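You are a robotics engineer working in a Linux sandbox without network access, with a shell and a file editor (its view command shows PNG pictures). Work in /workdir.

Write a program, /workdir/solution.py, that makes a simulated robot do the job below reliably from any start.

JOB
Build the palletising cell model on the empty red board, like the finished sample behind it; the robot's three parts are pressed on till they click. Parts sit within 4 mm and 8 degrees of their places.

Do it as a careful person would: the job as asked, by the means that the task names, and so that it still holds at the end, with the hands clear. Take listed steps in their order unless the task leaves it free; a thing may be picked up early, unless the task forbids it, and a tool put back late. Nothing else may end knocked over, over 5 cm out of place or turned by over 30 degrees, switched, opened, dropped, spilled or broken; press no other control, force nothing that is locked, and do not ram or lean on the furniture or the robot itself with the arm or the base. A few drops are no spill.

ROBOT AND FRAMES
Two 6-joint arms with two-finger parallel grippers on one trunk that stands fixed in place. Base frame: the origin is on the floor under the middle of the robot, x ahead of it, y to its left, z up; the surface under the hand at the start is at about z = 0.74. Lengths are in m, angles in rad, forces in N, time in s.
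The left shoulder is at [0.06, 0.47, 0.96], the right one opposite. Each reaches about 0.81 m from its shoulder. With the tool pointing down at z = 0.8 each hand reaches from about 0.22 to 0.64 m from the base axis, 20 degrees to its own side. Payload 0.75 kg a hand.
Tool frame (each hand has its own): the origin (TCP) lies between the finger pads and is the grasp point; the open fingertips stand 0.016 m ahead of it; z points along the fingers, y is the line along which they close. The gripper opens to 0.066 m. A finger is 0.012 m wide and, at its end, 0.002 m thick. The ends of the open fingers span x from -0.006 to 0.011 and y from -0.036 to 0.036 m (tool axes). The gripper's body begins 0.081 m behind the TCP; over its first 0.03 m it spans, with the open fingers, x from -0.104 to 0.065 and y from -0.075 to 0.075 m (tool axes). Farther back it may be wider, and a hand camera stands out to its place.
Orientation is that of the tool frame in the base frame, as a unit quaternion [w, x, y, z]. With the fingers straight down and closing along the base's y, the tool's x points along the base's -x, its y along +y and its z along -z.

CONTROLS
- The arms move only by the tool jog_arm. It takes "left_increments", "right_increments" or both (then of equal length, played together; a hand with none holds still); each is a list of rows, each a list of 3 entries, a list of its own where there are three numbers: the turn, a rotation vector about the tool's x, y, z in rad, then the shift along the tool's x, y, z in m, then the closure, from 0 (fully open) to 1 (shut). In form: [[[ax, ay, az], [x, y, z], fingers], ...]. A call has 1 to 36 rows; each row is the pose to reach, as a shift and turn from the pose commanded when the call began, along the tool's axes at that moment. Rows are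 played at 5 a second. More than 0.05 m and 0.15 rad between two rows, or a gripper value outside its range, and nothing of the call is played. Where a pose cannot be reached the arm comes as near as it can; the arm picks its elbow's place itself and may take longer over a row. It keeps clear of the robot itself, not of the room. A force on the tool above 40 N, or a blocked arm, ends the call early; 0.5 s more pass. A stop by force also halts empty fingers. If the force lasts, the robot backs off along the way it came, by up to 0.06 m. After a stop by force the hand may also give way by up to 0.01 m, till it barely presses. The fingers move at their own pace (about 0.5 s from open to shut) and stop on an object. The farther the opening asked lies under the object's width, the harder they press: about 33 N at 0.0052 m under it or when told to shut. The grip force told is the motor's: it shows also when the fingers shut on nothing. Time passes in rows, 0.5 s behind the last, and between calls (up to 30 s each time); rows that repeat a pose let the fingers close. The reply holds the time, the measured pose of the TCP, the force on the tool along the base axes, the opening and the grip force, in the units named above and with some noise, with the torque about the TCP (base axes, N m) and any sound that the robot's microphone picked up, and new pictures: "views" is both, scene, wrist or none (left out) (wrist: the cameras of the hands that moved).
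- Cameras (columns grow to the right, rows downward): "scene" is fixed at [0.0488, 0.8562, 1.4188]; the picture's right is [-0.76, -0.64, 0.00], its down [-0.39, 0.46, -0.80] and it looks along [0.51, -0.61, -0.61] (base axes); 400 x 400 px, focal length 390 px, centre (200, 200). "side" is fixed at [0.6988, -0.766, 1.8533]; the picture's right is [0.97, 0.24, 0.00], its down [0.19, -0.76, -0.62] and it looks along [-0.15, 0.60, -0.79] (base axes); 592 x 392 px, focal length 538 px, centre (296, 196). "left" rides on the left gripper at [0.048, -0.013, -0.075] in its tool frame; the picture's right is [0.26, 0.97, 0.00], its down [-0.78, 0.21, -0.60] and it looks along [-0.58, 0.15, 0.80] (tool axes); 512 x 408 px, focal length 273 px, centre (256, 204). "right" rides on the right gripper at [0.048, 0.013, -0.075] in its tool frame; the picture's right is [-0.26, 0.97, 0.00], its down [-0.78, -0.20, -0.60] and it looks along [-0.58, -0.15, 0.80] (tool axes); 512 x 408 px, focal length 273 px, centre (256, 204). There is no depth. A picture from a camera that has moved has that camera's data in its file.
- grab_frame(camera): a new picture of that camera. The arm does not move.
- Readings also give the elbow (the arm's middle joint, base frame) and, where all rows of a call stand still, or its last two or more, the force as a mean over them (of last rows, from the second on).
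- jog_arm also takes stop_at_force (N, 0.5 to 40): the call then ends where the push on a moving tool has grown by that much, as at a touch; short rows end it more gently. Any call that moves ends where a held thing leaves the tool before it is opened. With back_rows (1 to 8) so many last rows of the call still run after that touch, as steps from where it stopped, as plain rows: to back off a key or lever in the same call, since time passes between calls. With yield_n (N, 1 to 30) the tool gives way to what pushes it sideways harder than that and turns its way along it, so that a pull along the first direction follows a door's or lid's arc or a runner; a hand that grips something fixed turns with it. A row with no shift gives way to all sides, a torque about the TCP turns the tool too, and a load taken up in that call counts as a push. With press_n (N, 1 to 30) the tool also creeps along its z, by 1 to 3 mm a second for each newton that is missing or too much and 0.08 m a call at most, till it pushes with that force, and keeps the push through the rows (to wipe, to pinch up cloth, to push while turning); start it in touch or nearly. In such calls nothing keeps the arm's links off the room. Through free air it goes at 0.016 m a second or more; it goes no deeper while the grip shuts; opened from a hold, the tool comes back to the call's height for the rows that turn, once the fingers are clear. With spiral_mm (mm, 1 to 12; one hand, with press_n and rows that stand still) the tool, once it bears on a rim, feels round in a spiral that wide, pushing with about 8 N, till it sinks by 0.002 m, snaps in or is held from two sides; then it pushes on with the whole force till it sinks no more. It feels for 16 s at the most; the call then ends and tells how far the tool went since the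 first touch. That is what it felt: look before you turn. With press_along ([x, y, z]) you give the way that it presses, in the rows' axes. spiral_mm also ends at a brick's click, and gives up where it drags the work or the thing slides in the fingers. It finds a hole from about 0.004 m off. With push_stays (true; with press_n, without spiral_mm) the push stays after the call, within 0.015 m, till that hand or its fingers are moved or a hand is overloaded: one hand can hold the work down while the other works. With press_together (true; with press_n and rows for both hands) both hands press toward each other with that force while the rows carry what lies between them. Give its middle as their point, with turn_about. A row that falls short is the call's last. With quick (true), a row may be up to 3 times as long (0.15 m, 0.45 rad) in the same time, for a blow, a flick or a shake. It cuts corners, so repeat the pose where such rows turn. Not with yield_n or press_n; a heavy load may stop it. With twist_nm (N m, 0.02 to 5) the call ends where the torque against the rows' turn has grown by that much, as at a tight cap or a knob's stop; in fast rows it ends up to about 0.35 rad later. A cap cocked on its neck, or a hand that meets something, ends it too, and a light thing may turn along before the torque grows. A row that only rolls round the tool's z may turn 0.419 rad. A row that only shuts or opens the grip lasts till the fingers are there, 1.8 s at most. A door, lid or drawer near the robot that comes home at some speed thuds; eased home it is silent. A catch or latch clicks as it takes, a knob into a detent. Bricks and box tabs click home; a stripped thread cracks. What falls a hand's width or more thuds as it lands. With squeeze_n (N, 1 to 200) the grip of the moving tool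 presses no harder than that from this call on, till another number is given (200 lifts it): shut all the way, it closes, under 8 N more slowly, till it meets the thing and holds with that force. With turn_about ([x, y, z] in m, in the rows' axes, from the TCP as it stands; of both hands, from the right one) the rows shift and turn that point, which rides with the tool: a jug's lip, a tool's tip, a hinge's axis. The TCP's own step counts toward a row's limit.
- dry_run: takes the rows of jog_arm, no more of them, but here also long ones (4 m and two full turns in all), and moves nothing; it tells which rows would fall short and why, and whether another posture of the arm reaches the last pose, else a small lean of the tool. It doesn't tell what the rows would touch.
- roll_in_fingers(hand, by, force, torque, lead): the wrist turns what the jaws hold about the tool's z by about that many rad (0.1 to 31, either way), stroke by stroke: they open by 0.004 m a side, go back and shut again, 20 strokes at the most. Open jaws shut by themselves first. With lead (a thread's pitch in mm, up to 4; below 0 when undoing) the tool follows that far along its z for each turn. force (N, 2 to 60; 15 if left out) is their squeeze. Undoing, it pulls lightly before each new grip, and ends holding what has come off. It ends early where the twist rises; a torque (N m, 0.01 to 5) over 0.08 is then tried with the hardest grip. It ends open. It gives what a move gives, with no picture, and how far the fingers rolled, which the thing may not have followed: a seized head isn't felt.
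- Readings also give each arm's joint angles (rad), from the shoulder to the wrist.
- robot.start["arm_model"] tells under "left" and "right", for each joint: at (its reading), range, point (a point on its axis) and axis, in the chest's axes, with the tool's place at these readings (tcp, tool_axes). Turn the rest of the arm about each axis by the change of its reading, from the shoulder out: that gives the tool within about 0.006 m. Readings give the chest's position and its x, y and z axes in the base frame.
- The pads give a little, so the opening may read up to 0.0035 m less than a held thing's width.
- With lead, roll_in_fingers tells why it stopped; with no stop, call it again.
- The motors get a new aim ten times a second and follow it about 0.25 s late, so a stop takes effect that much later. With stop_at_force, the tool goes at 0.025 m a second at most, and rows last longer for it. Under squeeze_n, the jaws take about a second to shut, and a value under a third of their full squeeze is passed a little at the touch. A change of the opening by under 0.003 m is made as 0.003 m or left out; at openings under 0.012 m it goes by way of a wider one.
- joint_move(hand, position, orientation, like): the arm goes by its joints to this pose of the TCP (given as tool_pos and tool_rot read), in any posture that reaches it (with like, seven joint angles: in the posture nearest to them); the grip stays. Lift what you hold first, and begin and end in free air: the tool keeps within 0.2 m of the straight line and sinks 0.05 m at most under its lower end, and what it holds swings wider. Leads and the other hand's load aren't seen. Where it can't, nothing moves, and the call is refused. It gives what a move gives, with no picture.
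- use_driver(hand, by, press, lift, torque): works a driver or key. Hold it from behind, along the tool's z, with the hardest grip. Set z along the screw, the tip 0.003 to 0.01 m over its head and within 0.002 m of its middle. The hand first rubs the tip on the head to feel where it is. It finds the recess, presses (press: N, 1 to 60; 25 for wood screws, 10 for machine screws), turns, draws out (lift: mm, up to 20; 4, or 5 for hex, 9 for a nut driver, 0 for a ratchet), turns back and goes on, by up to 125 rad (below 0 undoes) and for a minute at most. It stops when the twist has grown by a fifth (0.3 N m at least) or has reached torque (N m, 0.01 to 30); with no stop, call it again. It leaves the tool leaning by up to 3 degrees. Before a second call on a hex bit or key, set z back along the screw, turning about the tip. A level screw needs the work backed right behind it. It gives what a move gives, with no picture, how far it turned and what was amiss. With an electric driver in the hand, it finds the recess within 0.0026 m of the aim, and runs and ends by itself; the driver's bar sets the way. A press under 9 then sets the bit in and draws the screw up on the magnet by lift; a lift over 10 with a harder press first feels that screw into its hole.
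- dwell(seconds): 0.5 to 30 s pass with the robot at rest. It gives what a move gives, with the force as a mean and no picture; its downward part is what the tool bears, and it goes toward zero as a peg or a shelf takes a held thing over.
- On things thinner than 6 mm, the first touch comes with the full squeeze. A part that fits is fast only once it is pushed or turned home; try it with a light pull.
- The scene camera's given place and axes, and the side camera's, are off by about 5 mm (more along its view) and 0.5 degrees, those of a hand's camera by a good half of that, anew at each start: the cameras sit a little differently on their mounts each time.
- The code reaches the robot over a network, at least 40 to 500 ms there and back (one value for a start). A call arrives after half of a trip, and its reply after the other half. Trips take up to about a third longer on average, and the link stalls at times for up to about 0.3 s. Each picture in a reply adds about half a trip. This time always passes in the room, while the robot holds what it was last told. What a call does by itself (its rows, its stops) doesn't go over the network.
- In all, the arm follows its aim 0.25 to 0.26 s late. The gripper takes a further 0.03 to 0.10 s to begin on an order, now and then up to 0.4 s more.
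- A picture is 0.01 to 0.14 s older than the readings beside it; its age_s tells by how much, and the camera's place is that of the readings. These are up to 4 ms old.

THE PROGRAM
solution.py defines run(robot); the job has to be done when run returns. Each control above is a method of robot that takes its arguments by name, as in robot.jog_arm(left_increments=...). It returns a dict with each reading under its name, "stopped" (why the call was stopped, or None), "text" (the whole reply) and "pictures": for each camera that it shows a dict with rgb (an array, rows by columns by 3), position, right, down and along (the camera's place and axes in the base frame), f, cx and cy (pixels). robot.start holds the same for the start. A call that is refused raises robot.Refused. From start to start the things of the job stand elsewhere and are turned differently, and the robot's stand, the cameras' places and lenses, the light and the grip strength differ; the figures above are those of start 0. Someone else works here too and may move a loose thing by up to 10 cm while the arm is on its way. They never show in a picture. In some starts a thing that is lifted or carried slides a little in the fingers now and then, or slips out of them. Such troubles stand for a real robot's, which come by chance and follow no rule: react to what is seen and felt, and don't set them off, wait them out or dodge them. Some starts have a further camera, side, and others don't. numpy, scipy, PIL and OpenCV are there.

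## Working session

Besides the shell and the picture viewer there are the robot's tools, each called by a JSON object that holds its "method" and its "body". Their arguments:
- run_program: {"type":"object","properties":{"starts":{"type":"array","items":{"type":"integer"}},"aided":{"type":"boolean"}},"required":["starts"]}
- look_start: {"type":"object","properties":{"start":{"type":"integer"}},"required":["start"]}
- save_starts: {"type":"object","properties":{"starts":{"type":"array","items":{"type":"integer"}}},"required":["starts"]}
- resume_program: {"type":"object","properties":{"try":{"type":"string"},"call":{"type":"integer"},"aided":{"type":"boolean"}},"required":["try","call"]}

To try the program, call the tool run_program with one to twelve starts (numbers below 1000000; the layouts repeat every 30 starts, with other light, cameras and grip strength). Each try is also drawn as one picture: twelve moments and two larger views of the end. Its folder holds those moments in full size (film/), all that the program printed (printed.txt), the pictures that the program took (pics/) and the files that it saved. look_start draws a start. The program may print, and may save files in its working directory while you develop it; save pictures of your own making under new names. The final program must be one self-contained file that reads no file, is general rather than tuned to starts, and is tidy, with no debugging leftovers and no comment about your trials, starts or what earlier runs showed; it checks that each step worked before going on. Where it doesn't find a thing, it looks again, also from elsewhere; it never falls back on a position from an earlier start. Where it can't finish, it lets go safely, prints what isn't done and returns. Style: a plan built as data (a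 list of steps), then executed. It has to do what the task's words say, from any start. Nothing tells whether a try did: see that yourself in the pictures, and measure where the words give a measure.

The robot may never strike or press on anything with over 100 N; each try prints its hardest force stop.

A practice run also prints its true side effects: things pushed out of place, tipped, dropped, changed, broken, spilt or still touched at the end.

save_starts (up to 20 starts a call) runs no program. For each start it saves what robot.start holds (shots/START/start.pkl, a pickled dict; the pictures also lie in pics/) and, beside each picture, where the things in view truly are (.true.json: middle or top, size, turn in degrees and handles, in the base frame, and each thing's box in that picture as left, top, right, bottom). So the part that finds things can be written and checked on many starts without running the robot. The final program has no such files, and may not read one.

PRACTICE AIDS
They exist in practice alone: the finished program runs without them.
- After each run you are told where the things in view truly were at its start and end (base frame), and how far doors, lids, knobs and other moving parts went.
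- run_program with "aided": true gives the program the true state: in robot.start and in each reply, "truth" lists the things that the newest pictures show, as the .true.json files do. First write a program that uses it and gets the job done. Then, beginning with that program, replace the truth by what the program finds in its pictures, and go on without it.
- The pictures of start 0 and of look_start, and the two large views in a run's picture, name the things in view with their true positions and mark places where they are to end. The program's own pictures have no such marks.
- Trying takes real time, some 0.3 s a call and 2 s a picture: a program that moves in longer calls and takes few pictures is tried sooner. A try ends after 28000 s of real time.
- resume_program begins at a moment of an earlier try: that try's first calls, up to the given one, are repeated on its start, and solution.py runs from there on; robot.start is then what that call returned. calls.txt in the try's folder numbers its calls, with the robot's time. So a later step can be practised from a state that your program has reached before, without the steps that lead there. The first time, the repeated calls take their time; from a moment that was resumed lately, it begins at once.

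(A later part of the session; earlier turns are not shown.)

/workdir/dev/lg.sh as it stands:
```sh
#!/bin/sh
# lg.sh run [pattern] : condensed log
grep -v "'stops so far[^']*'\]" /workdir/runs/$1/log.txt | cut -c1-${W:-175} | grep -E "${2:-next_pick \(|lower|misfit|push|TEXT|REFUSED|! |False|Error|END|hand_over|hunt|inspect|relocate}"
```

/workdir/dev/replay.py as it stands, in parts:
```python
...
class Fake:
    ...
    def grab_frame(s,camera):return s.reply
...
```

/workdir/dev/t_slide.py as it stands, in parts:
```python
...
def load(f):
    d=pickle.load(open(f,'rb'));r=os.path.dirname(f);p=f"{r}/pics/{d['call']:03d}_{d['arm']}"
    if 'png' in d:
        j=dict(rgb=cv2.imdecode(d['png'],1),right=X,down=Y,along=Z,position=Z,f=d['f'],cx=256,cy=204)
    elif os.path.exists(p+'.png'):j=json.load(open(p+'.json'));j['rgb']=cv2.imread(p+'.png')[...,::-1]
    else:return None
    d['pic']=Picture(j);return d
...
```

View /workdir/view/a.png

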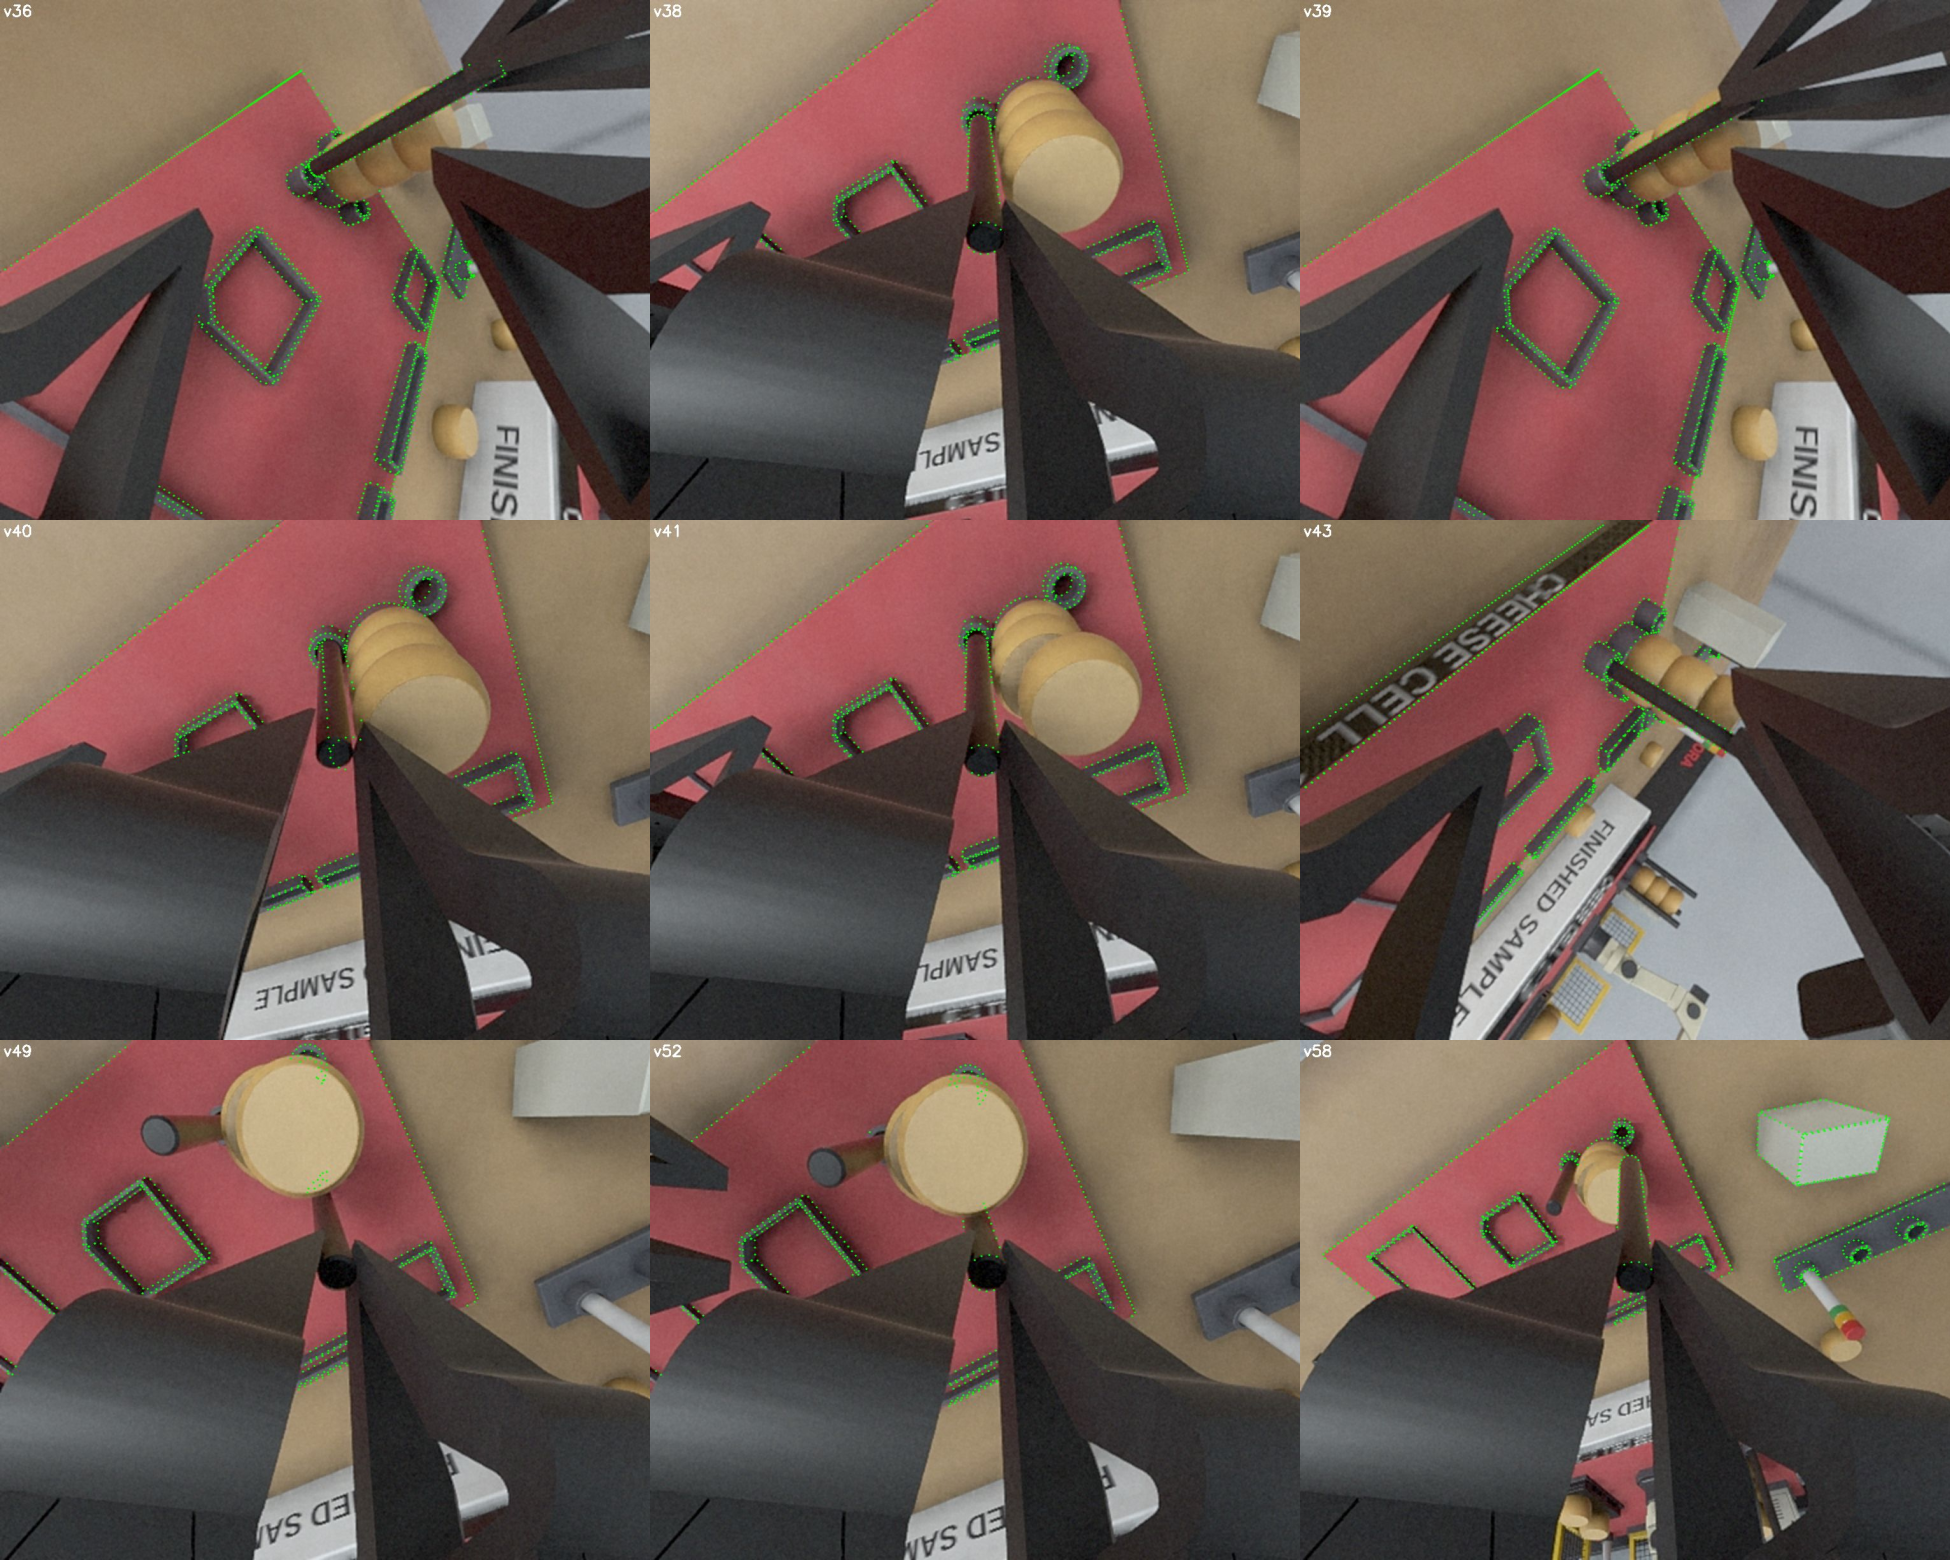

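```bash
cd /workdir; sed -n 1,132p dev/lab.py | cut -c1-220; ls runs/026_start98 | grep -v "^v" | head -40 | tr '\n' ' '; sed -n 145,160p runs/026_start98/calls.txt | cut -c1-200
```

```text
import pickle,time,traceback
SC=np.r_[[1/DEG]*3,[1000]*3]
np.set_printoptions(precision=1,suppress=True,linewidth=200)
T0=time.time();LOG=open('log.txt','w');ST={'n':0,'v':0,'t':0,'d':0}
def say(*a):print(f"[{ST['n']} {ST['t']:.0f}s c{time.process_time():.0f} w{time.time()-T0:.0f}]"+' '*ST['d'],*a,file=LOG,flush=True)
def extra(r):return [l for l in r['text'].split('\n') if l and not l.startswith(('left_','right_','chest','time_s','taken','stops so far','left joints allow','right joints allow'))]
class Rec:
    def __init__(s,robot):s.robot=robot;s.start=robot.start;s.Refused=robot.Refused
    def __getattr__(s,name):
        if name.startswith('__'):raise AttributeError(name)
        def f(**k):
            ST['n']+=1
            try:r=getattr(s.robot,name)(**k)
            except s.Refused as e:say('REFUSED',name,e,k if name=='joint_move' else '');raise
            ST['t']=r.get('time_s',ST['t'])
            if extra(r) and name!='grab_frame':say('TEXT',name,extra(r))
            if r.get('truth'):ST['truth']=r['truth']
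            return r
        return f
def brief(x):
    if isinstance(x,Thing):return f'{x.kind.name}@{x.middle*1000}'
    if isinstance(x,Arm):return x.name
    if isinstance(x,Hold):return f'{x.arm.name} pad{apply(x.tool,PAD)*1000} z{x.tool[:3,2]} w{x.width*1000:.0f} c{x.cost:.1f}'
    if isinstance(x,Pass):return f'pass at {x.giver_pose[:3,3]*1000} to {brief(x.taker)}'
    if isinstance(x,Step):return x.name
    return ''
def traced(cls,name,show=lambda r:r):
    old=getattr(cls,name)
    def f(self,*a,**k):
        say('>',name,*[b for b in map(brief,a) if b]);ST['d']+=1
        try:r=old(self,*a,**k)
        except Exception as e:ST['d']-=1;say('!',name,repr(e));raise
        ST['d']-=1
        if r is not None:say('<',name,show(r))
        return r
    setattr(cls,name,f)
for c,n in((Hands,'pick'),(Hands,'hand_over'),(Hands,'put'),(Hands,'press'),(Scout,'inspect'),(Scout,'hunt'),(Scout,'relocate'),(Builder,'recover'),(Builder,'audit'),(Scout,'confirm'),(Hands,'ease'),(Arm,'move_joints')):
traced(Builder,'ordered',lambda r:[s.name for s in r])
traced(Builder,'next_pick',lambda r:(r[0].name,brief(r[1]),round(r[2].cost,1),type(r[2].then).__name__))
def patch(cls):
    def deco(f):
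        old=getattr(cls,f.__name__);setattr(cls,f.__name__,lambda self,*a,**k:f(old,self,*a,**k))
    return deco
def dump(w,v):
    p=v.picture;im=(255*(p.rgb[...,::-1]/255.)**.7).astype(np.uint8);im=cv2.resize(im,None,fx=2,fy=2,interpolation=cv2.INTER_CUBIC)
    for t in v.tried:
        if t.known:
            L=outline(p,t.kind.shape,t.pose,w.around(t,v),5)
            if len(L.points):
                for q in (p.project(apply(t.pose,L.points))[0]+.5)*2-.5:cv2.circle(im,(int(round(q[0]*8)),int(round(q[1]*8))),8,(0,255,0),-1,cv2.LINE_AA,3)
    cv2.putText(im,f'v{v.n}',(5,25),0,.8,(255,255,255),2);cv2.imwrite(f'v{v.n:03d}.jpg',im,[1,80])
@patch(World)
def look(old,w,arm):
    v=old(w,arm);ST['v']+=1;v.n=ST['v'];v.tried=[];v.call=ST['n']
    pickle.dump(dict(png=cv2.imencode(".png",v.picture.rgb)[1],call=v.call,arm=arm.name,camera=v.pose,f=v.picture.f,things=[(t.kind.name,t.pose,t.known,getattr(t.parent,'name',None),w.belief.doubt(w.slopes_in(v,t))) for 
    return v
@patch(World)
def match(old,w,*a,**k):
    m=old(w,*a,**k);ST['m'].append(m);return m
@patch(World)
def sight(old,w,t,v,*a,**k):
    ST['m']=[];T=inv(v.pose)@t.pose;r=old(w,t,v,*a,**k)
    if ST['m'] and ST.get('surveyed') and r is not None:
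        m=ST['m'];v.tried.append(t);R=both(v.pose[:3,:3]);say(f'v{v.n} {v.arm.name[0]} {t.kind.name} {r} {m[0].share:.2f}'+(f'/{max(x.share for x in m[1:]):.2f}' if m[1:] else ''),f'n{m[0].count:.0f}',R@twist_between(T,i
    return r
def colour_evidence(picture, shape, poses, others):
    """For poses that look much alike: how well the pixels in which they differ go with each."""
    corners = picture.project(np.vstack([apply(T, shape.corners) for T in poses]))[0]
    low, high = np.maximum(corners.min(0) - 8, 1), np.minimum(corners.max(0) + 8, picture.size - 2)
    step = max(1, int((high - low).max() / 90))
    grid = np.stack(np.meshgrid(*[np.arange(int(a), int(b), step) for a, b in zip(low, high)]), -1).reshape(-1, 2)
    if not len(grid):
        return np.zeros(len(poses))
    paints = np.array([picture.cast(grid.astype(float), [(shape, T)] + others)[1] for T in poses])
    telling = (paints != paints[0]).any(0) & (paints != PAINT["unknown"]).all(0) & (paints != PAINT["finger"]).all(0)
    return likeness(picture)[paints[:, telling], grid[telling, 1], grid[telling, 0]].sum(1) * step / 255

@patch(World)
def learn(old,w,t,v,m):
    old(w,t,v,m)
    if len(t.evidence)>1:
        P=[t.pose@u for u in t.kind.look_alikes];a=w.around(t,v);c=colour_evidence(v.picture,t.kind.shape,P,a)
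        e=np.array([merit(fit(v.picture,t.kind.shape,T,spread(0.3*DEG,0.3*MM),a,3)) for T in P]);say(f'way v{v.n}',t.kind.name,'edge',(e-e[0])[1:],'col',(c-c[0])[1:])
@patch(World)
def examine(old,w,*a):
    f=old(w,*a);w.finds.append(f);return f
@patch(World)
def search(old,w,t,vs,*a,**k):
    w.finds=[];r=old(w,t,vs,*a,**k);say('search',t.kind.name,r,[round(f.quality,2) for f in w.finds],brief(t) if r else '',[v.n for v in vs][-1]);return r
@patch(Scout)
def survey(old,s):
    old(s);ST['surveyed']=1;w=s.world
    pickle.dump(([(t.kind.name,t.pose) for t in w.things if t.known],[a.calibration.state for a in w.arms]),open('lay.pkl','wb'))
@patch(Hands)
def lower(old,h,t,pl):
    a=t.parent;o=lambda:(t.pose-pl.goal())[:3,3]*1000;b=o();d=norm(h.doubt(t,pl))*1000;tw=twist_between(pl.goal(),t.pose)[:3]/DEG;r=old(h,t,pl)
    say('lower',t.kind.name,f'sunk {r*1000:.1f}/{pl.depth*1000:.0f} doubt {d:.2f}','from',b,'to',o(),'turn',tw,'tilt',round(math.degrees(math.acos(-a.pose[2,2]))));return r
@patch(Place)
def holds(old,pl,t,*a):
    r=old(pl,t,*a);say('holds',t.kind.name,r,twist_between(pl.goal(),t.pose)*SC);return r
@patch(Hands)
def take(old,h,a,t,p):
    say('take width',round(a.width*1000,1),'pad off',a.pose[:3,:3].T@(apply(t.pose,p)-apply(a.pose,PAD))*1000,'tilt',round(math.degrees(math.acos(-a.pose[2,2]))));old(h,a,t,p)
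@patch(Arm)
def push(old,a,q,point,force,*r):
    T=a.pose;x=old(a,q,point,force,*r)
    if norm(force):say('push',force,'read',a.force,'moved',twist_between(T,a.pose)*SC)
    return x
class Pk(pickle.Pickler):
    def persistent_id(s,o):
        if isinstance(o,type) and globals().get(o.__name__) is o:return('g',o.__name__)
        if isinstance(o,Kind):return('k',o.name)
        if isinstance(o,Rec):return('r',)
        if isinstance(o,Backdrop):return('n',)
        if o is BODY:return('g','BODY')
def keep(b):
    with open(f's{ST["n"]:04d}.pkl','wb') as f:Pk(f).dump(b)
@patch(Builder)
def recover(old,b):keep(b);old(b)
@patch(Builder)
def ordered(old,b,p):keep(b);return old(b,p)
@patch(Builder)
def build(old,b,p):
    try:old(b,p)
    finally:keep(b)
_run=run
def run(robot):
    try:_run(Rec(robot))
    except Exception:say(traceback.format_exc());print('CRASH',traceback.format_exc()[-200:])
    finally:
        import resource;say('END',resource.getrusage(0).ru_maxrss//1024,'MB')
calls.txt film film.png lay.pkl log.txt pics printed.txt s0026.pkl s0090.pkl s0781.pkl s0796.pkl s0928.pkl s1040.pkl solution.py 145 303.6 s jog_arm
146 305.8 s jog_arm
147 307.3 s jog_arm
148 308.9 s jog_arm
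149 309.2 s grab_frame
150 312.2 s grab_frame
151 314.6 s jog_arm
152 316.2 s jog_arm
153 319.0 s jog_arm
154 319.2 s grab_frame
155 323.2 s jog_arm
156 324.7 s joint_move
157 326.3 s joint_move
158 327.6 s jog_arm
159 329.8 s jog_arm
160 330.0 s grab_frame
```

```bash
cd /workdir; cp solution.py /tmp/solution_026.py; cat > solution.py <<'E'
def run(robot):
    s = robot.start
    print([l for l in s['text'].split('\n') if l.startswith(('left_tool','left_contact','left_width','time'))])
    r = robot.grab_frame(camera='right')
    print(r.get('left_tool_pos'), r.get('left_contact_force'))
    for t in r['truth']:
        m = t.get('middle') or t.get('top')
        if abs(m[0]-.39)<.05 and abs(m[1]-.19)<.05 or 'board' in str(t): print({k:v for k,v in t.items() if k not in ('box','size','handles')})
E
```

```text
(no output)
```

{"method": "resume_program", "body": {"try": "026_start98", "call": 150, "aided": true}}

```text
start 98: the program crashed; ended at 313 s after 1 calls; force stops 0; side effects: none; picture: runs/027_start98/film.png
truly, at the start (base frame, m): model board middle [0.436, 0.075, 0.755], turned -88.0 degrees; magazine post middle [0.574, 0.457, 0.798], turned -89.0 degrees; model fence middle [0.599, -0.216, 0.789], turned 20.0 degrees; magazine post middle [0.575, 0.409, 0.798], turned -89.0 degrees; model fence middle [0.617, -0.263, 0.789], turned 20.0 degrees; magazine post middle [0.576, 0.361, 0.798], turned -89.0 degrees; model fence middle [0.634, -0.31, 0.789], turned 20.0 degrees; model beacon middle [0.577, 0.313, 0.798], turned -89.0 degrees; model pallet middle [0.473, -0.243, 0.748], turned -118.0 degrees; model cabinet middle [0.439, 0.332, 0.783], turned 72.0 degrees; model wheel middle [0.316, 0.382, 0.752], turned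 101.0 degrees; model wheel middle [0.703, 0.328, 0.752], turned 157.0 degrees; model wheel middle [0.315, 0.302, 0.752], turned -92.0 degrees; model wheel middle [0.615, 0.149, 0.752], turned 86.0 degrees; model wheel middle [0.339, 0.469, 0.752], turned 118.0 degrees; robot base middle [0.543, -0.451, 0.763], turned 27.0 degrees
truly, at the end (base frame, m): model board middle [0.436, 0.075, 0.755], turned -88.0 degrees; magazine post middle [0.574, 0.457, 0.798], turned -89.0 degrees; model fence middle [0.599, -0.216, 0.789], turned 20.0 degrees; magazine post middle [0.575, 0.409, 0.798], turned -89.0 degrees; model fence middle [0.617, -0.263, 0.789], turned 20.0 degrees; magazine post middle [0.375, 0.165, 0.806], turned -119.0 degrees; model fence middle [0.634, -0.31, 0.789], turned 20.0 degrees; model beacon middle [0.577, 0.313, 0.798], turned -89.0 degrees; model pallet middle [0.473, -0.243, 0.748], turned -118.0 degrees; model cabinet middle [0.439, 0.332, 0.783], turned 72.0 degrees; model wheel middle [0.389, 0.189, 0.83], turned 85.0 degrees; model wheel middle [0.703, 0.328, 0.752], turned 157.0 degrees; model wheel middle [0.388, 0.189, 0.806], turned -107.0 degrees; model wheel middle [0.615, 0.149, 0.752], turned 86.0 degrees; model wheel middle [0.388, 0.189, 0.782], turned 70.0 degrees; robot base middle [0.543, -0.451, 0.763], turned 27.0 degrees
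[]
None None
Traceback (most recent call last):
  File "solution.py", line 8, in run
    if abs(m[0]-.39)<.05 and abs(m[1]-.19)<.05 or 'board' in str(t): print({k:v for k,v in t.items() if k not in ('box','size','handles')})
           ~^^^
TypeError: 'NoneType' object is not subscriptable
```

```bash
cd /workdir; cat > solution.py <<'E'
def run(robot):
    s = robot.start
    print(s.get('left_tool_pos'), s.get('left_contact_force'), s.get('left_width'))
E
python - <<'E'
import pickle,numpy as np
np.set_printoptions(precision=1,suppress=True)
for n in (35,38,40,41,44):
    d=pickle.load(open(f'runs/026_start98/v{n:03d}.pkl','rb'))
    print(n,d['call'],d['camera'][:3,3]*1000,[(t[0],t[1][:3,3]*1000) for t in d['things'] if t[0]=='post' and t[1][0,3]<.45])
E
```

```text
35 136 [330.4 180.4 951.4] [('post', array([374.5, 160.2, 777. ]))]
38 144 [333.9 187.5 948.7] [('post', array([377.8, 167.1, 774.7]))]
40 150 [334.1 188.4 932.4] [('post', array([378.5, 168.5, 758.1]))]
41 154 [335.2 193.  948.7] [('post', array([378.3, 168.4, 775.3]))]
44 169 [331.2 189.2 932.5] [('post', array([377.7, 166.4, 756.1]))]
```

{"method": "resume_program", "body": {"try": "026_start98", "call": 152}}

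```text
start 98: the program ran to its end; ended at 316 s after 0 calls; force stops 0; side effects: model post is still touched; picture: runs/028_start98/film.png
truly, at the start (base frame, m): model board middle [0.436, 0.075, 0.755], turned -88.0 degrees; magazine post middle [0.574, 0.457, 0.798], turned -89.0 degrees; model fence middle [0.599, -0.216, 0.789], turned 20.0 degrees; magazine post middle [0.575, 0.409, 0.798], turned -89.0 degrees; model fence middle [0.617, -0.263, 0.789], turned 20.0 degrees; magazine post middle [0.576, 0.361, 0.798], turned -89.0 degrees; model fence middle [0.634, -0.31, 0.789], turned 20.0 degrees; model beacon middle [0.577, 0.313, 0.798], turned -89.0 degrees; model pallet middle [0.473, -0.243, 0.748], turned -118.0 degrees; model cabinet middle [0.439, 0.332, 0.783], turned 72.0 degrees; model wheel middle [0.316, 0.382, 0.752], turned 101.0 degrees; model wheel middle [0.703, 0.328, 0.752], turned 157.0 degrees; model wheel middle [0.315, 0.302, 0.752], turned -92.0 degrees; model wheel middle [0.615, 0.149, 0.752], turned 86.0 degrees; model wheel middle [0.339, 0.469, 0.752], turned 118.0 degrees; robot base middle [0.543, -0.451, 0.763], turned 27.0 degrees
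truly, at the end (base frame, m): model board middle [0.436, 0.075, 0.755], turned -88.0 degrees; magazine post middle [0.574, 0.457, 0.798], turned -89.0 degrees; model fence middle [0.599, -0.216, 0.789], turned 20.0 degrees; magazine post middle [0.575, 0.409, 0.798], turned -89.0 degrees; model fence middle [0.617, -0.263, 0.789], turned 20.0 degrees; magazine post middle [0.376, 0.166, 0.806], turned -122.0 degrees; model fence middle [0.634, -0.31, 0.789], turned 20.0 degrees; model beacon middle [0.577, 0.313, 0.798], turned -89.0 degrees; model pallet middle [0.473, -0.243, 0.748], turned -118.0 degrees; model cabinet middle [0.439, 0.332, 0.783], turned 72.0 degrees; model wheel middle [0.393, 0.197, 0.83], turned 88.0 degrees; model wheel middle [0.703, 0.328, 0.752], turned 157.0 degrees; model wheel middle [0.388, 0.189, 0.806], turned -107.0 degrees; model wheel middle [0.615, 0.149, 0.752], turned 86.0 degrees; model wheel middle [0.388, 0.189, 0.782], turned 70.0 degrees; robot base middle [0.543, -0.451, 0.763], turned 27.0 degrees
[0.3778, 0.1689, 0.8609] [5.0, -5.2, 1.0] 0.0086
```

```bash
cd /workdir; cp /tmp/solution_026.py solution.py; W=200 sh dev/lg.sh 026_start90 "." | grep -n -A14 -m1 "next_pick ('pallet wheel 2" | cut -c1-170;  W=200 sh dev/lg.sh 026_start90 "pick wheel|! |take w" | tail -12| cut -c1-170; grep -h "holds .* False" runs/026*/log.txt runs/023*/log.txt | cut -c1-120; cat src/i_room.py
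```

```text
290:[350 789s c74 w781] < next_pick ('pallet wheel 2', 'wheel@[776.7 576.2 752.3]', np.float64(6.6), 'Put')
291-[350 789s c74 w781] > pick wheel@[776.7 576.2 752.3] left pad[-14.5   0.   31.1] z[ 0.8  0.  -0.6] w39 c4.9
292-[354 802s c74 w789]  v83 l wheel True 0.88 n82 [ 0.   0.1 -0.2 -1.3 -0.2 -0.8] 
293-[357 807s c74 w792]  v84 l wheel True 0.63/0.64 n95 [ 0.  -0.  -0.2  0.1 -0.1  0.1] 
294-[362 819s c74 w799] ! pick Trouble('there is nothing between the fingers')
295-[362 819s c74 w799] > recover
296-[363 821s c74 w800] > next_pick
297-[363 821s c74 w800] < next_pick ('pallet wheel 2', 'wheel@[776.6 576.2 752.3]', np.float64(7.8), 'Put')
298-[363 821s c74 w800] > pick wheel@[776.6 576.2 752.3] left pad[-14.5   0.   31.1] z[ 0.8  0.  -0.6] w39 c6.1
299-[367 827s c75 w804]  v85 l wheel True 0.71/0.74 n96 [ 0.  -0.2  1.  11.2  2.4  0.7] 
300-[371 834s c75 w809]  v86 l wheel True 0.64/0.65 n91 [ 0.   0.  -0.5  1.7  0.2 -0.4] 
301-[375 844s c75 w815] ! pick Trouble('there is nothing between the fingers')
302-[375 844s c75 w815] > recover
303-[376 846s c75 w816] > next_pick
304-[376 846s c75 w817] < next_pick ('base', 'base@[ 343.4 -232.7  763.5]', np.float64(2.4), 'Put')
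[536 1243s c111 w1159]  take width 31.1 pad off [-0.3  0.3 -0.5] tilt 0
[574 1338s c122 w1247]  take width 8.0 pad off [-0.1 -0.2 -0.2] tilt 40
[591 1378s c125 w1291]  take width 7.8 pad off [-0.8 -0.6 -0.4] tilt 24
[635 1486s c131 w1401]  take width 5.7 pad off [ 0.1  0.1 -0.9] tilt 40
[656 1531s c136 w1452]  take width 5.7 pad off [ 0.6 -0.1 -0.3] tilt 36
[702 1661s c148 w1573]  take width 5.7 pad off [ 1.5 -0.  -0.3] tilt 60
[741 1756s c156 w1649]  take width 36.8 pad off [ 0.5 -0.5 -0.2] tilt 8
[757 1801s c159 w1679]  take width 19.1 pad off [ 0.2  0.5 -1.3] tilt 40
[809 1940s c170 w1783]  take width 15.0 pad off [ 0.8 -0.3 -0.5] tilt 12
[826 1980s c173 w1816]  take width 29.2 pad off [-1.4  1.5  0.8] tilt 46
[861 2076s c178 w1885] > pick wheel@[785.7 578.4 752.2] left pad[-14.5   0.   31.1] z[ 0.8  0.  -0.6] w39 c7.3
[865 2087s c179 w1890] ! pick Trouble('there is no room to take the wheel that way')
[452 1001s c79 w1008]  holds pallet False [-0.1 -0.6 -0.2 -3.7  0.1  1.2]
[498 1094s c89 w1107]  holds pallet False [-0.9 -1.8 -1.3 -2.7  0.3  0.6]
[166 327s c48 w390]  holds post False [-0.2 -0.4  0.1  1.3 -0.5 -2.6]
[280 638s c65 w649]  holds pallet False [-1.3 -0.1 -0.3  1.6 -1.5  2.6]
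[330 753s c72 w752]  holds wheel False [-0.1 -0.6  0.6  1.8 -1.7  0.6]
[353 757s c79 w837]  holds pallet False [ 0.3  0.4  0.1 -0.8  3.4  4.2]
[150 309s c45 w381]  holds post False [-1.4  0.2  0.8  0.6  2.1  1.8]
[761 1733s c145 w1696]  holds wheel False [-0.1  1.  75.6  4.2  6.4 -0.1]
[968 2366s c241 w2803]  holds fence False [-5.5  0.3 -0.3 -1.1 -7.8  0.7]
[1119 2732s c282 w3209]  holds wheel False [ -1.1   0.3 -15.   -2.6  -4.9  -2. ]
[442 850s c85 w884]  holds base False [-7.2  6.8 -0.2 -0.4  0.   5.1]
[470 901s c89 w937]  holds base False [-7.   7.1 -0.6 -0.3  0.2  4.9]
[492 945s c96 w990]  holds base False [-5.8  6.8 -0.7 -0.3  0.9  5. ]
[530 1035s c108 w1098]  holds base False [-5.4  7.1 -1.  -0.2  1.1  4.5]
[549 1080s c114 w1152]  holds base False [-5.4  8.9 -0.  -0.2  0.   5.3]
[568 1118s c120 w1207]  holds base False [-7.3  5.7  0.1  0.7  0.   5.2]
[606 1187s c129 w1298]  holds base False [-7.1  6.5 -0.1 -0.1  0.1  5.4]
[628 1234s c134 w1362]  holds base False [-7.5  7.2  0.4 -0.3 -0.2  5.1]
[690 1368s c146 w1505]  holds base False [-6.3  7.3 -0.3 -0.3  0.7  4.8]
[746 1506s c163 w1684]  holds base False [-7.3  6.7  0.6 -0.2 -0.3  5. ]
[791 1605s c176 w1809]  holds base False [-8.5  5.8 -1.2  0.5 -0.9  4.4]
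[283 692s c66 w742]  holds pallet False [-4.5  1.  -0.2 -0.9 -0.6  3. ]
[314 777s c72 w834]  holds pallet False [-3.1  0.1  0.3  1.2  2.6  2.3]
[205 397s c53 w464]  holds post False [-0.4 -0.5 -1.7  2.6 -1.1 -1.5]
[236 455s c59 w529]  holds post False [ 4.9  2.3 -0.  -0.4  2.5 12.3]
[120 276s c32 w328]  holds wheel False [-1.7 -0.5  0.4  2.1  0.9  1. ]
[296 681s c63 w742]  holds post False [ 2.4  1.4 -6.  -1.4  4.6  0.3]
[349 826s c75 w906]  holds post False [ 0.2 -1.2  0.3  2.4  0.9  1.3]
[295 628s c63 w699]  holds wheel False [-1.3  1.2  0.1 -1.8 -1.3  0. ]
[105 205s c28 w256]  holds wheel False [-0.4  0.5  0.1  2.9 -0.8  0.1]
[205 409s c48 w471]  holds post False [  6.4  13.5   3.6 -14.5   7.3  -1.9]


# ---------------------------------------------------------------- room for the hands

def thinned(points, spacing):
    return points[np.unique(np.round(points / spacing), axis=0, return_index=True)[1]]


def spaced(shape, spacing):
    points = shape.skin(spacing)
    return points[shape.distance(points, 0.01) > -1e-4]


BODY_POINTS = spaced(BODY, 0.018)
FINGER = Shape(finger_pieces(0)[:2])
FINGER_POINTS = np.vstack([FINGER.corners[:4], [p for p in spaced(FINGER, 0.005) if p[2] > -0.015],
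                           [p for p in spaced(FINGER, 0.009) if p[2] <= -0.015]])
HAND_BALLS = np.array([(0, y, -0.095, 0.042) for y in (-0.05, 0, 0.05)] + [
    (-0.075, 0, -0.106, 0.045), (0.042, 0, -0.103, 0.04), (0, 0, -0.145, 0.055), (0, 0, -0.2, 0.06)])
PLATFORM = [box(0, 174, -950, 950, 0, 96), box(0, 50, -200, 200, 0, 500)]
TABLE_ENDS = [box(950, 1150, -950, 950, 0, 500), box(0, 1150, 800, 950, 0, 500), box(0, 1150, -950, -800, 0, 500)]
SURROUNDINGS = Shape(painted("unknown", PLATFORM + TABLE_ENDS)), pose(p=TABLE_Z * Z)
UNSEEN = Shape(painted("unknown", [box(0, 1150, -950, 950, 0, 115), box(660, 1150, -450, 450, 0, 270)])), pose(p=TABLE_Z * Z)
MARGINS = ((0.021, 1), (0.012, 10), (0.003, 100))


def opening_for(width):
    return np.minimum(width + FINGER_ROOM, FULL_OPENING)


def finger_points(opening):
    """Points on both fingers, for one opening or many."""
    one = FINGER_POINTS + np.asarray(opening)[..., None, None] / 2 * Y
    return np.concatenate([one, one * [1, -1, 1]], -2)


def apply_all(poses, points):
    return points @ poses[..., :3, :3].swapaxes(-1, -2) + poses[..., None, :3, 3]


def arm_balls(side, tools):
    """Balls (centre and radius) that cover the hand's body and the forearm, for many tool poses."""
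    hand = apply_all(tools, HAND_BALLS[:, :3])
    wrist, top = hand[..., -1, :], shoulder(side)
    out = unit(wrist - top)
    half = np.linalg.norm(wrist - top, axis=-1, keepdims=True) / 2
    elbow = top + half * out + np.sqrt(np.maximum(FORE_LINK ** 2 - half ** 2, 0)) * unit(Z - out * out[..., 2:])
    forearm = wrist[..., None, :] + np.linspace(0.2, 1, 5)[:, None] * (elbow - wrist)[..., None, :]
    return np.concatenate([hand, forearm], -2), np.r_[HAND_BALLS[:, 3], [0.05] * 5]


def balls_apart(a, b):
    gaps = np.linalg.norm(a[0][..., :, None, :] - b[0][..., None, :, :], axis=-1) - a[1][:, None] - b[1]
    return gaps.min((-1, -2))


class Relief:
    """The heights of all that stands on the table. What is above it can be reached from straight above."""
    CELL, CORNER, CELLS = 0.0015, np.array([0.04, -0.95]), np.array([700, 1270])

    def __init__(self, scene):
        top = np.zeros(self.CELLS, np.uint16)
        pieces = [apply(T, corners) for shape, T in [SURROUNDINGS, *scene] for corners in shape.pieces]
        for corners in sorted(pieces, key=lambda corners: corners[:, 2].max()):
            outline_ = np.round((corners[:, :2] - self.CORNER)[:, ::-1] / self.CELL * 8).astype(np.int32)
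            height = max(0, round((corners[:, 2].max() - TABLE_Z) * 1e4))
            cv2.fillConvexPoly(top, cv2.convexHull(outline_), height, cv2.LINE_8, 3)
        self.layers = {0: top}

    def grown(self, cells):
        if cells not in self.layers:
            first = max(n for n in self.layers if n < cells)
            layer = self.layers[first]
            for n in range(first, cells):
                layer = cv2.dilate(layer, cv2.getStructuringElement(cv2.MORPH_RECT if n % 2 else cv2.MORPH_CROSS, (3, 3)))
            self.layers[cells] = layer
        return self.layers[cells]

    def gap(self, points, margin):
        """How far the points are above the relief, when that is grown sideways by the margin."""
        cells = np.clip(((points[..., :2] - self.CORNER) / self.CELL + 0.5).astype(int), 0, self.CELLS - 1)
        return points[..., 2] - TABLE_Z - 1e-4 * self.grown(round(margin / self.CELL))[cells[..., 0], cells[..., 1]]

    def body_gap(self, side, tools, margin):
        centres, radii = arm_balls(side, tools)
        under_forearm = self.gap(centres[..., -5:, :], 0.024) - radii[-5:]
        return np.minimum(self.gap(apply_all(tools, BODY_POINTS), margin).min(-1), under_forearm.min(-1))

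    def crowding(self, side, tools, carried):
        """0 where the hand and the points it carries (fingers and load) are well clear, over 100 where they touch."""
        points = apply_all(tools, carried)
        return sum(weight * (np.minimum(self.gap(points, margin).min(-1), self.body_gap(side, tools, margin)) < margin)
                   for margin, weight in MARGINS)


def posture_costs(arm, tools, lenient=False):
    """How awkward each tool pose is for the arm (inf: out of reach), and the joint readings for it."""
    q = arm.calibration.postures(tools)
    room = np.minimum(q - JOINT_LOW, JOINT_HIGH - q).min(-1)
    bend, pitch = q[..., 2] + arm.calibration.state[2] - ELBOW_OFFSET, np.abs(q[..., 4])
    strict = 0.0 if lenient else 1.0
    ok = (room > 0.03 + 0.05 * strict) & (bend > 0.17 + 0.11 * strict) & (pitch > 0.15 + 0.08 * strict)
    cost = (2 * np.maximum(0.25 - room, 0) + 2 * np.maximum(0.6 - bend, 0) + 2 * np.maximum(0.6 - pitch, 0)
            + 0.15 * q[..., 3] ** 2 + 0.02 * q[..., 5] ** 2 + 0.5 * (q[..., 4] < 0))
    for T in arm.mishaps:
        turned, away = (tools[..., :3, :3] * T[:3, :3]).sum((-1, -2)), np.linalg.norm(tools[..., :3, 3] - T[:3, 3], axis=-1)
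        cost += 1.2 * ((turned > 1 + 2 * math.cos(25 * DEG)) & (away < 0.016))[..., None]
    cost = np.where(ok, cost, np.inf)
    best = cost.argmin(-1)
    return cost.min(-1), np.take_along_axis(q, best[..., None, None], -2)[..., 0, :]


def hold_costs(arm, tools, widths, relief, lenient=False):
    """How poor it is to take or let go of a part with the tool at each pose (inf: not possible)."""
    costs = np.full(len(tools), np.inf)
    i = np.flatnonzero((tools[:, 2, 2] < -0.15) & (np.abs(tools[:, 2, 1]) < (0.42 if lenient else 0.3)))
    cost, q = posture_costs(arm, tools[i], lenient)
    higher = tools[i].copy()
    higher[:, 2, 3] += 0.035
    cost_higher, q_higher = posture_costs(arm, higher, True)
    ok = np.isfinite(cost + cost_higher) & (np.abs(q - q_higher).max(-1) < 0.8)
    i, cost = i[ok], cost[ok]
    ok = relief.body_gap(arm.side, tools[i], 0.009 if lenient else 0.012) > (0.003 if lenient else 0.007)
    i, cost = i[ok], cost[ok]
    points = apply_all(tools[i], np.concatenate([finger_points(opening_for(widths[i])), finger_points(widths[i])], -2))
    gap = relief.gap(points, 0.0 if lenient else 0.0015).min(-1)
    tight = 0.6 * (relief.gap(points, 0.0045).min(-1) < 0) + 0.3 * (relief.body_gap(arm.side, tools[i], 0.021) < 0.015)
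    tilt, camera_low = np.arccos(np.minimum(-tools[i, 2, 2], 1)), np.maximum(-tools[i, 2, 0], 0)
    cost += tight + 200 * np.maximum(0.003 - gap, 0) + 0.9 * tilt ** 2 + camera_low + 2 * np.abs(tools[i, 2, 1])
    costs[i] = np.where(gap > (-0.002 if lenient else 0.001), cost, np.inf)
    return costs


def hands_apart(giver, giver_width, taker, taker_width):
    """The least gap between two hands on one part, while one comes and the other goes; fingers count double."""
    T = inv(giver) @ taker
    slides = [T, shifted(T, -0.025 * T[:3, 2]), shifted(T, 0.025 * Z)]
    theirs = np.vstack([finger_points(opening_for(taker_width)), finger_points(taker_width)])
    theirs, body = (np.vstack([apply(S, points) for S in slides]) for points in (theirs, BODY_POINTS))
    tips = [fingers(round(w / MM)) for w in (giver_width, float(opening_for(giver_width)))]
    return min(BODY.distance(np.vstack([theirs, body]), 0.05).min(), tips[1].distance(body, 0.05).min(),
               2 * min(shape.distance(theirs, 0.025).min() for shape in tips))
```

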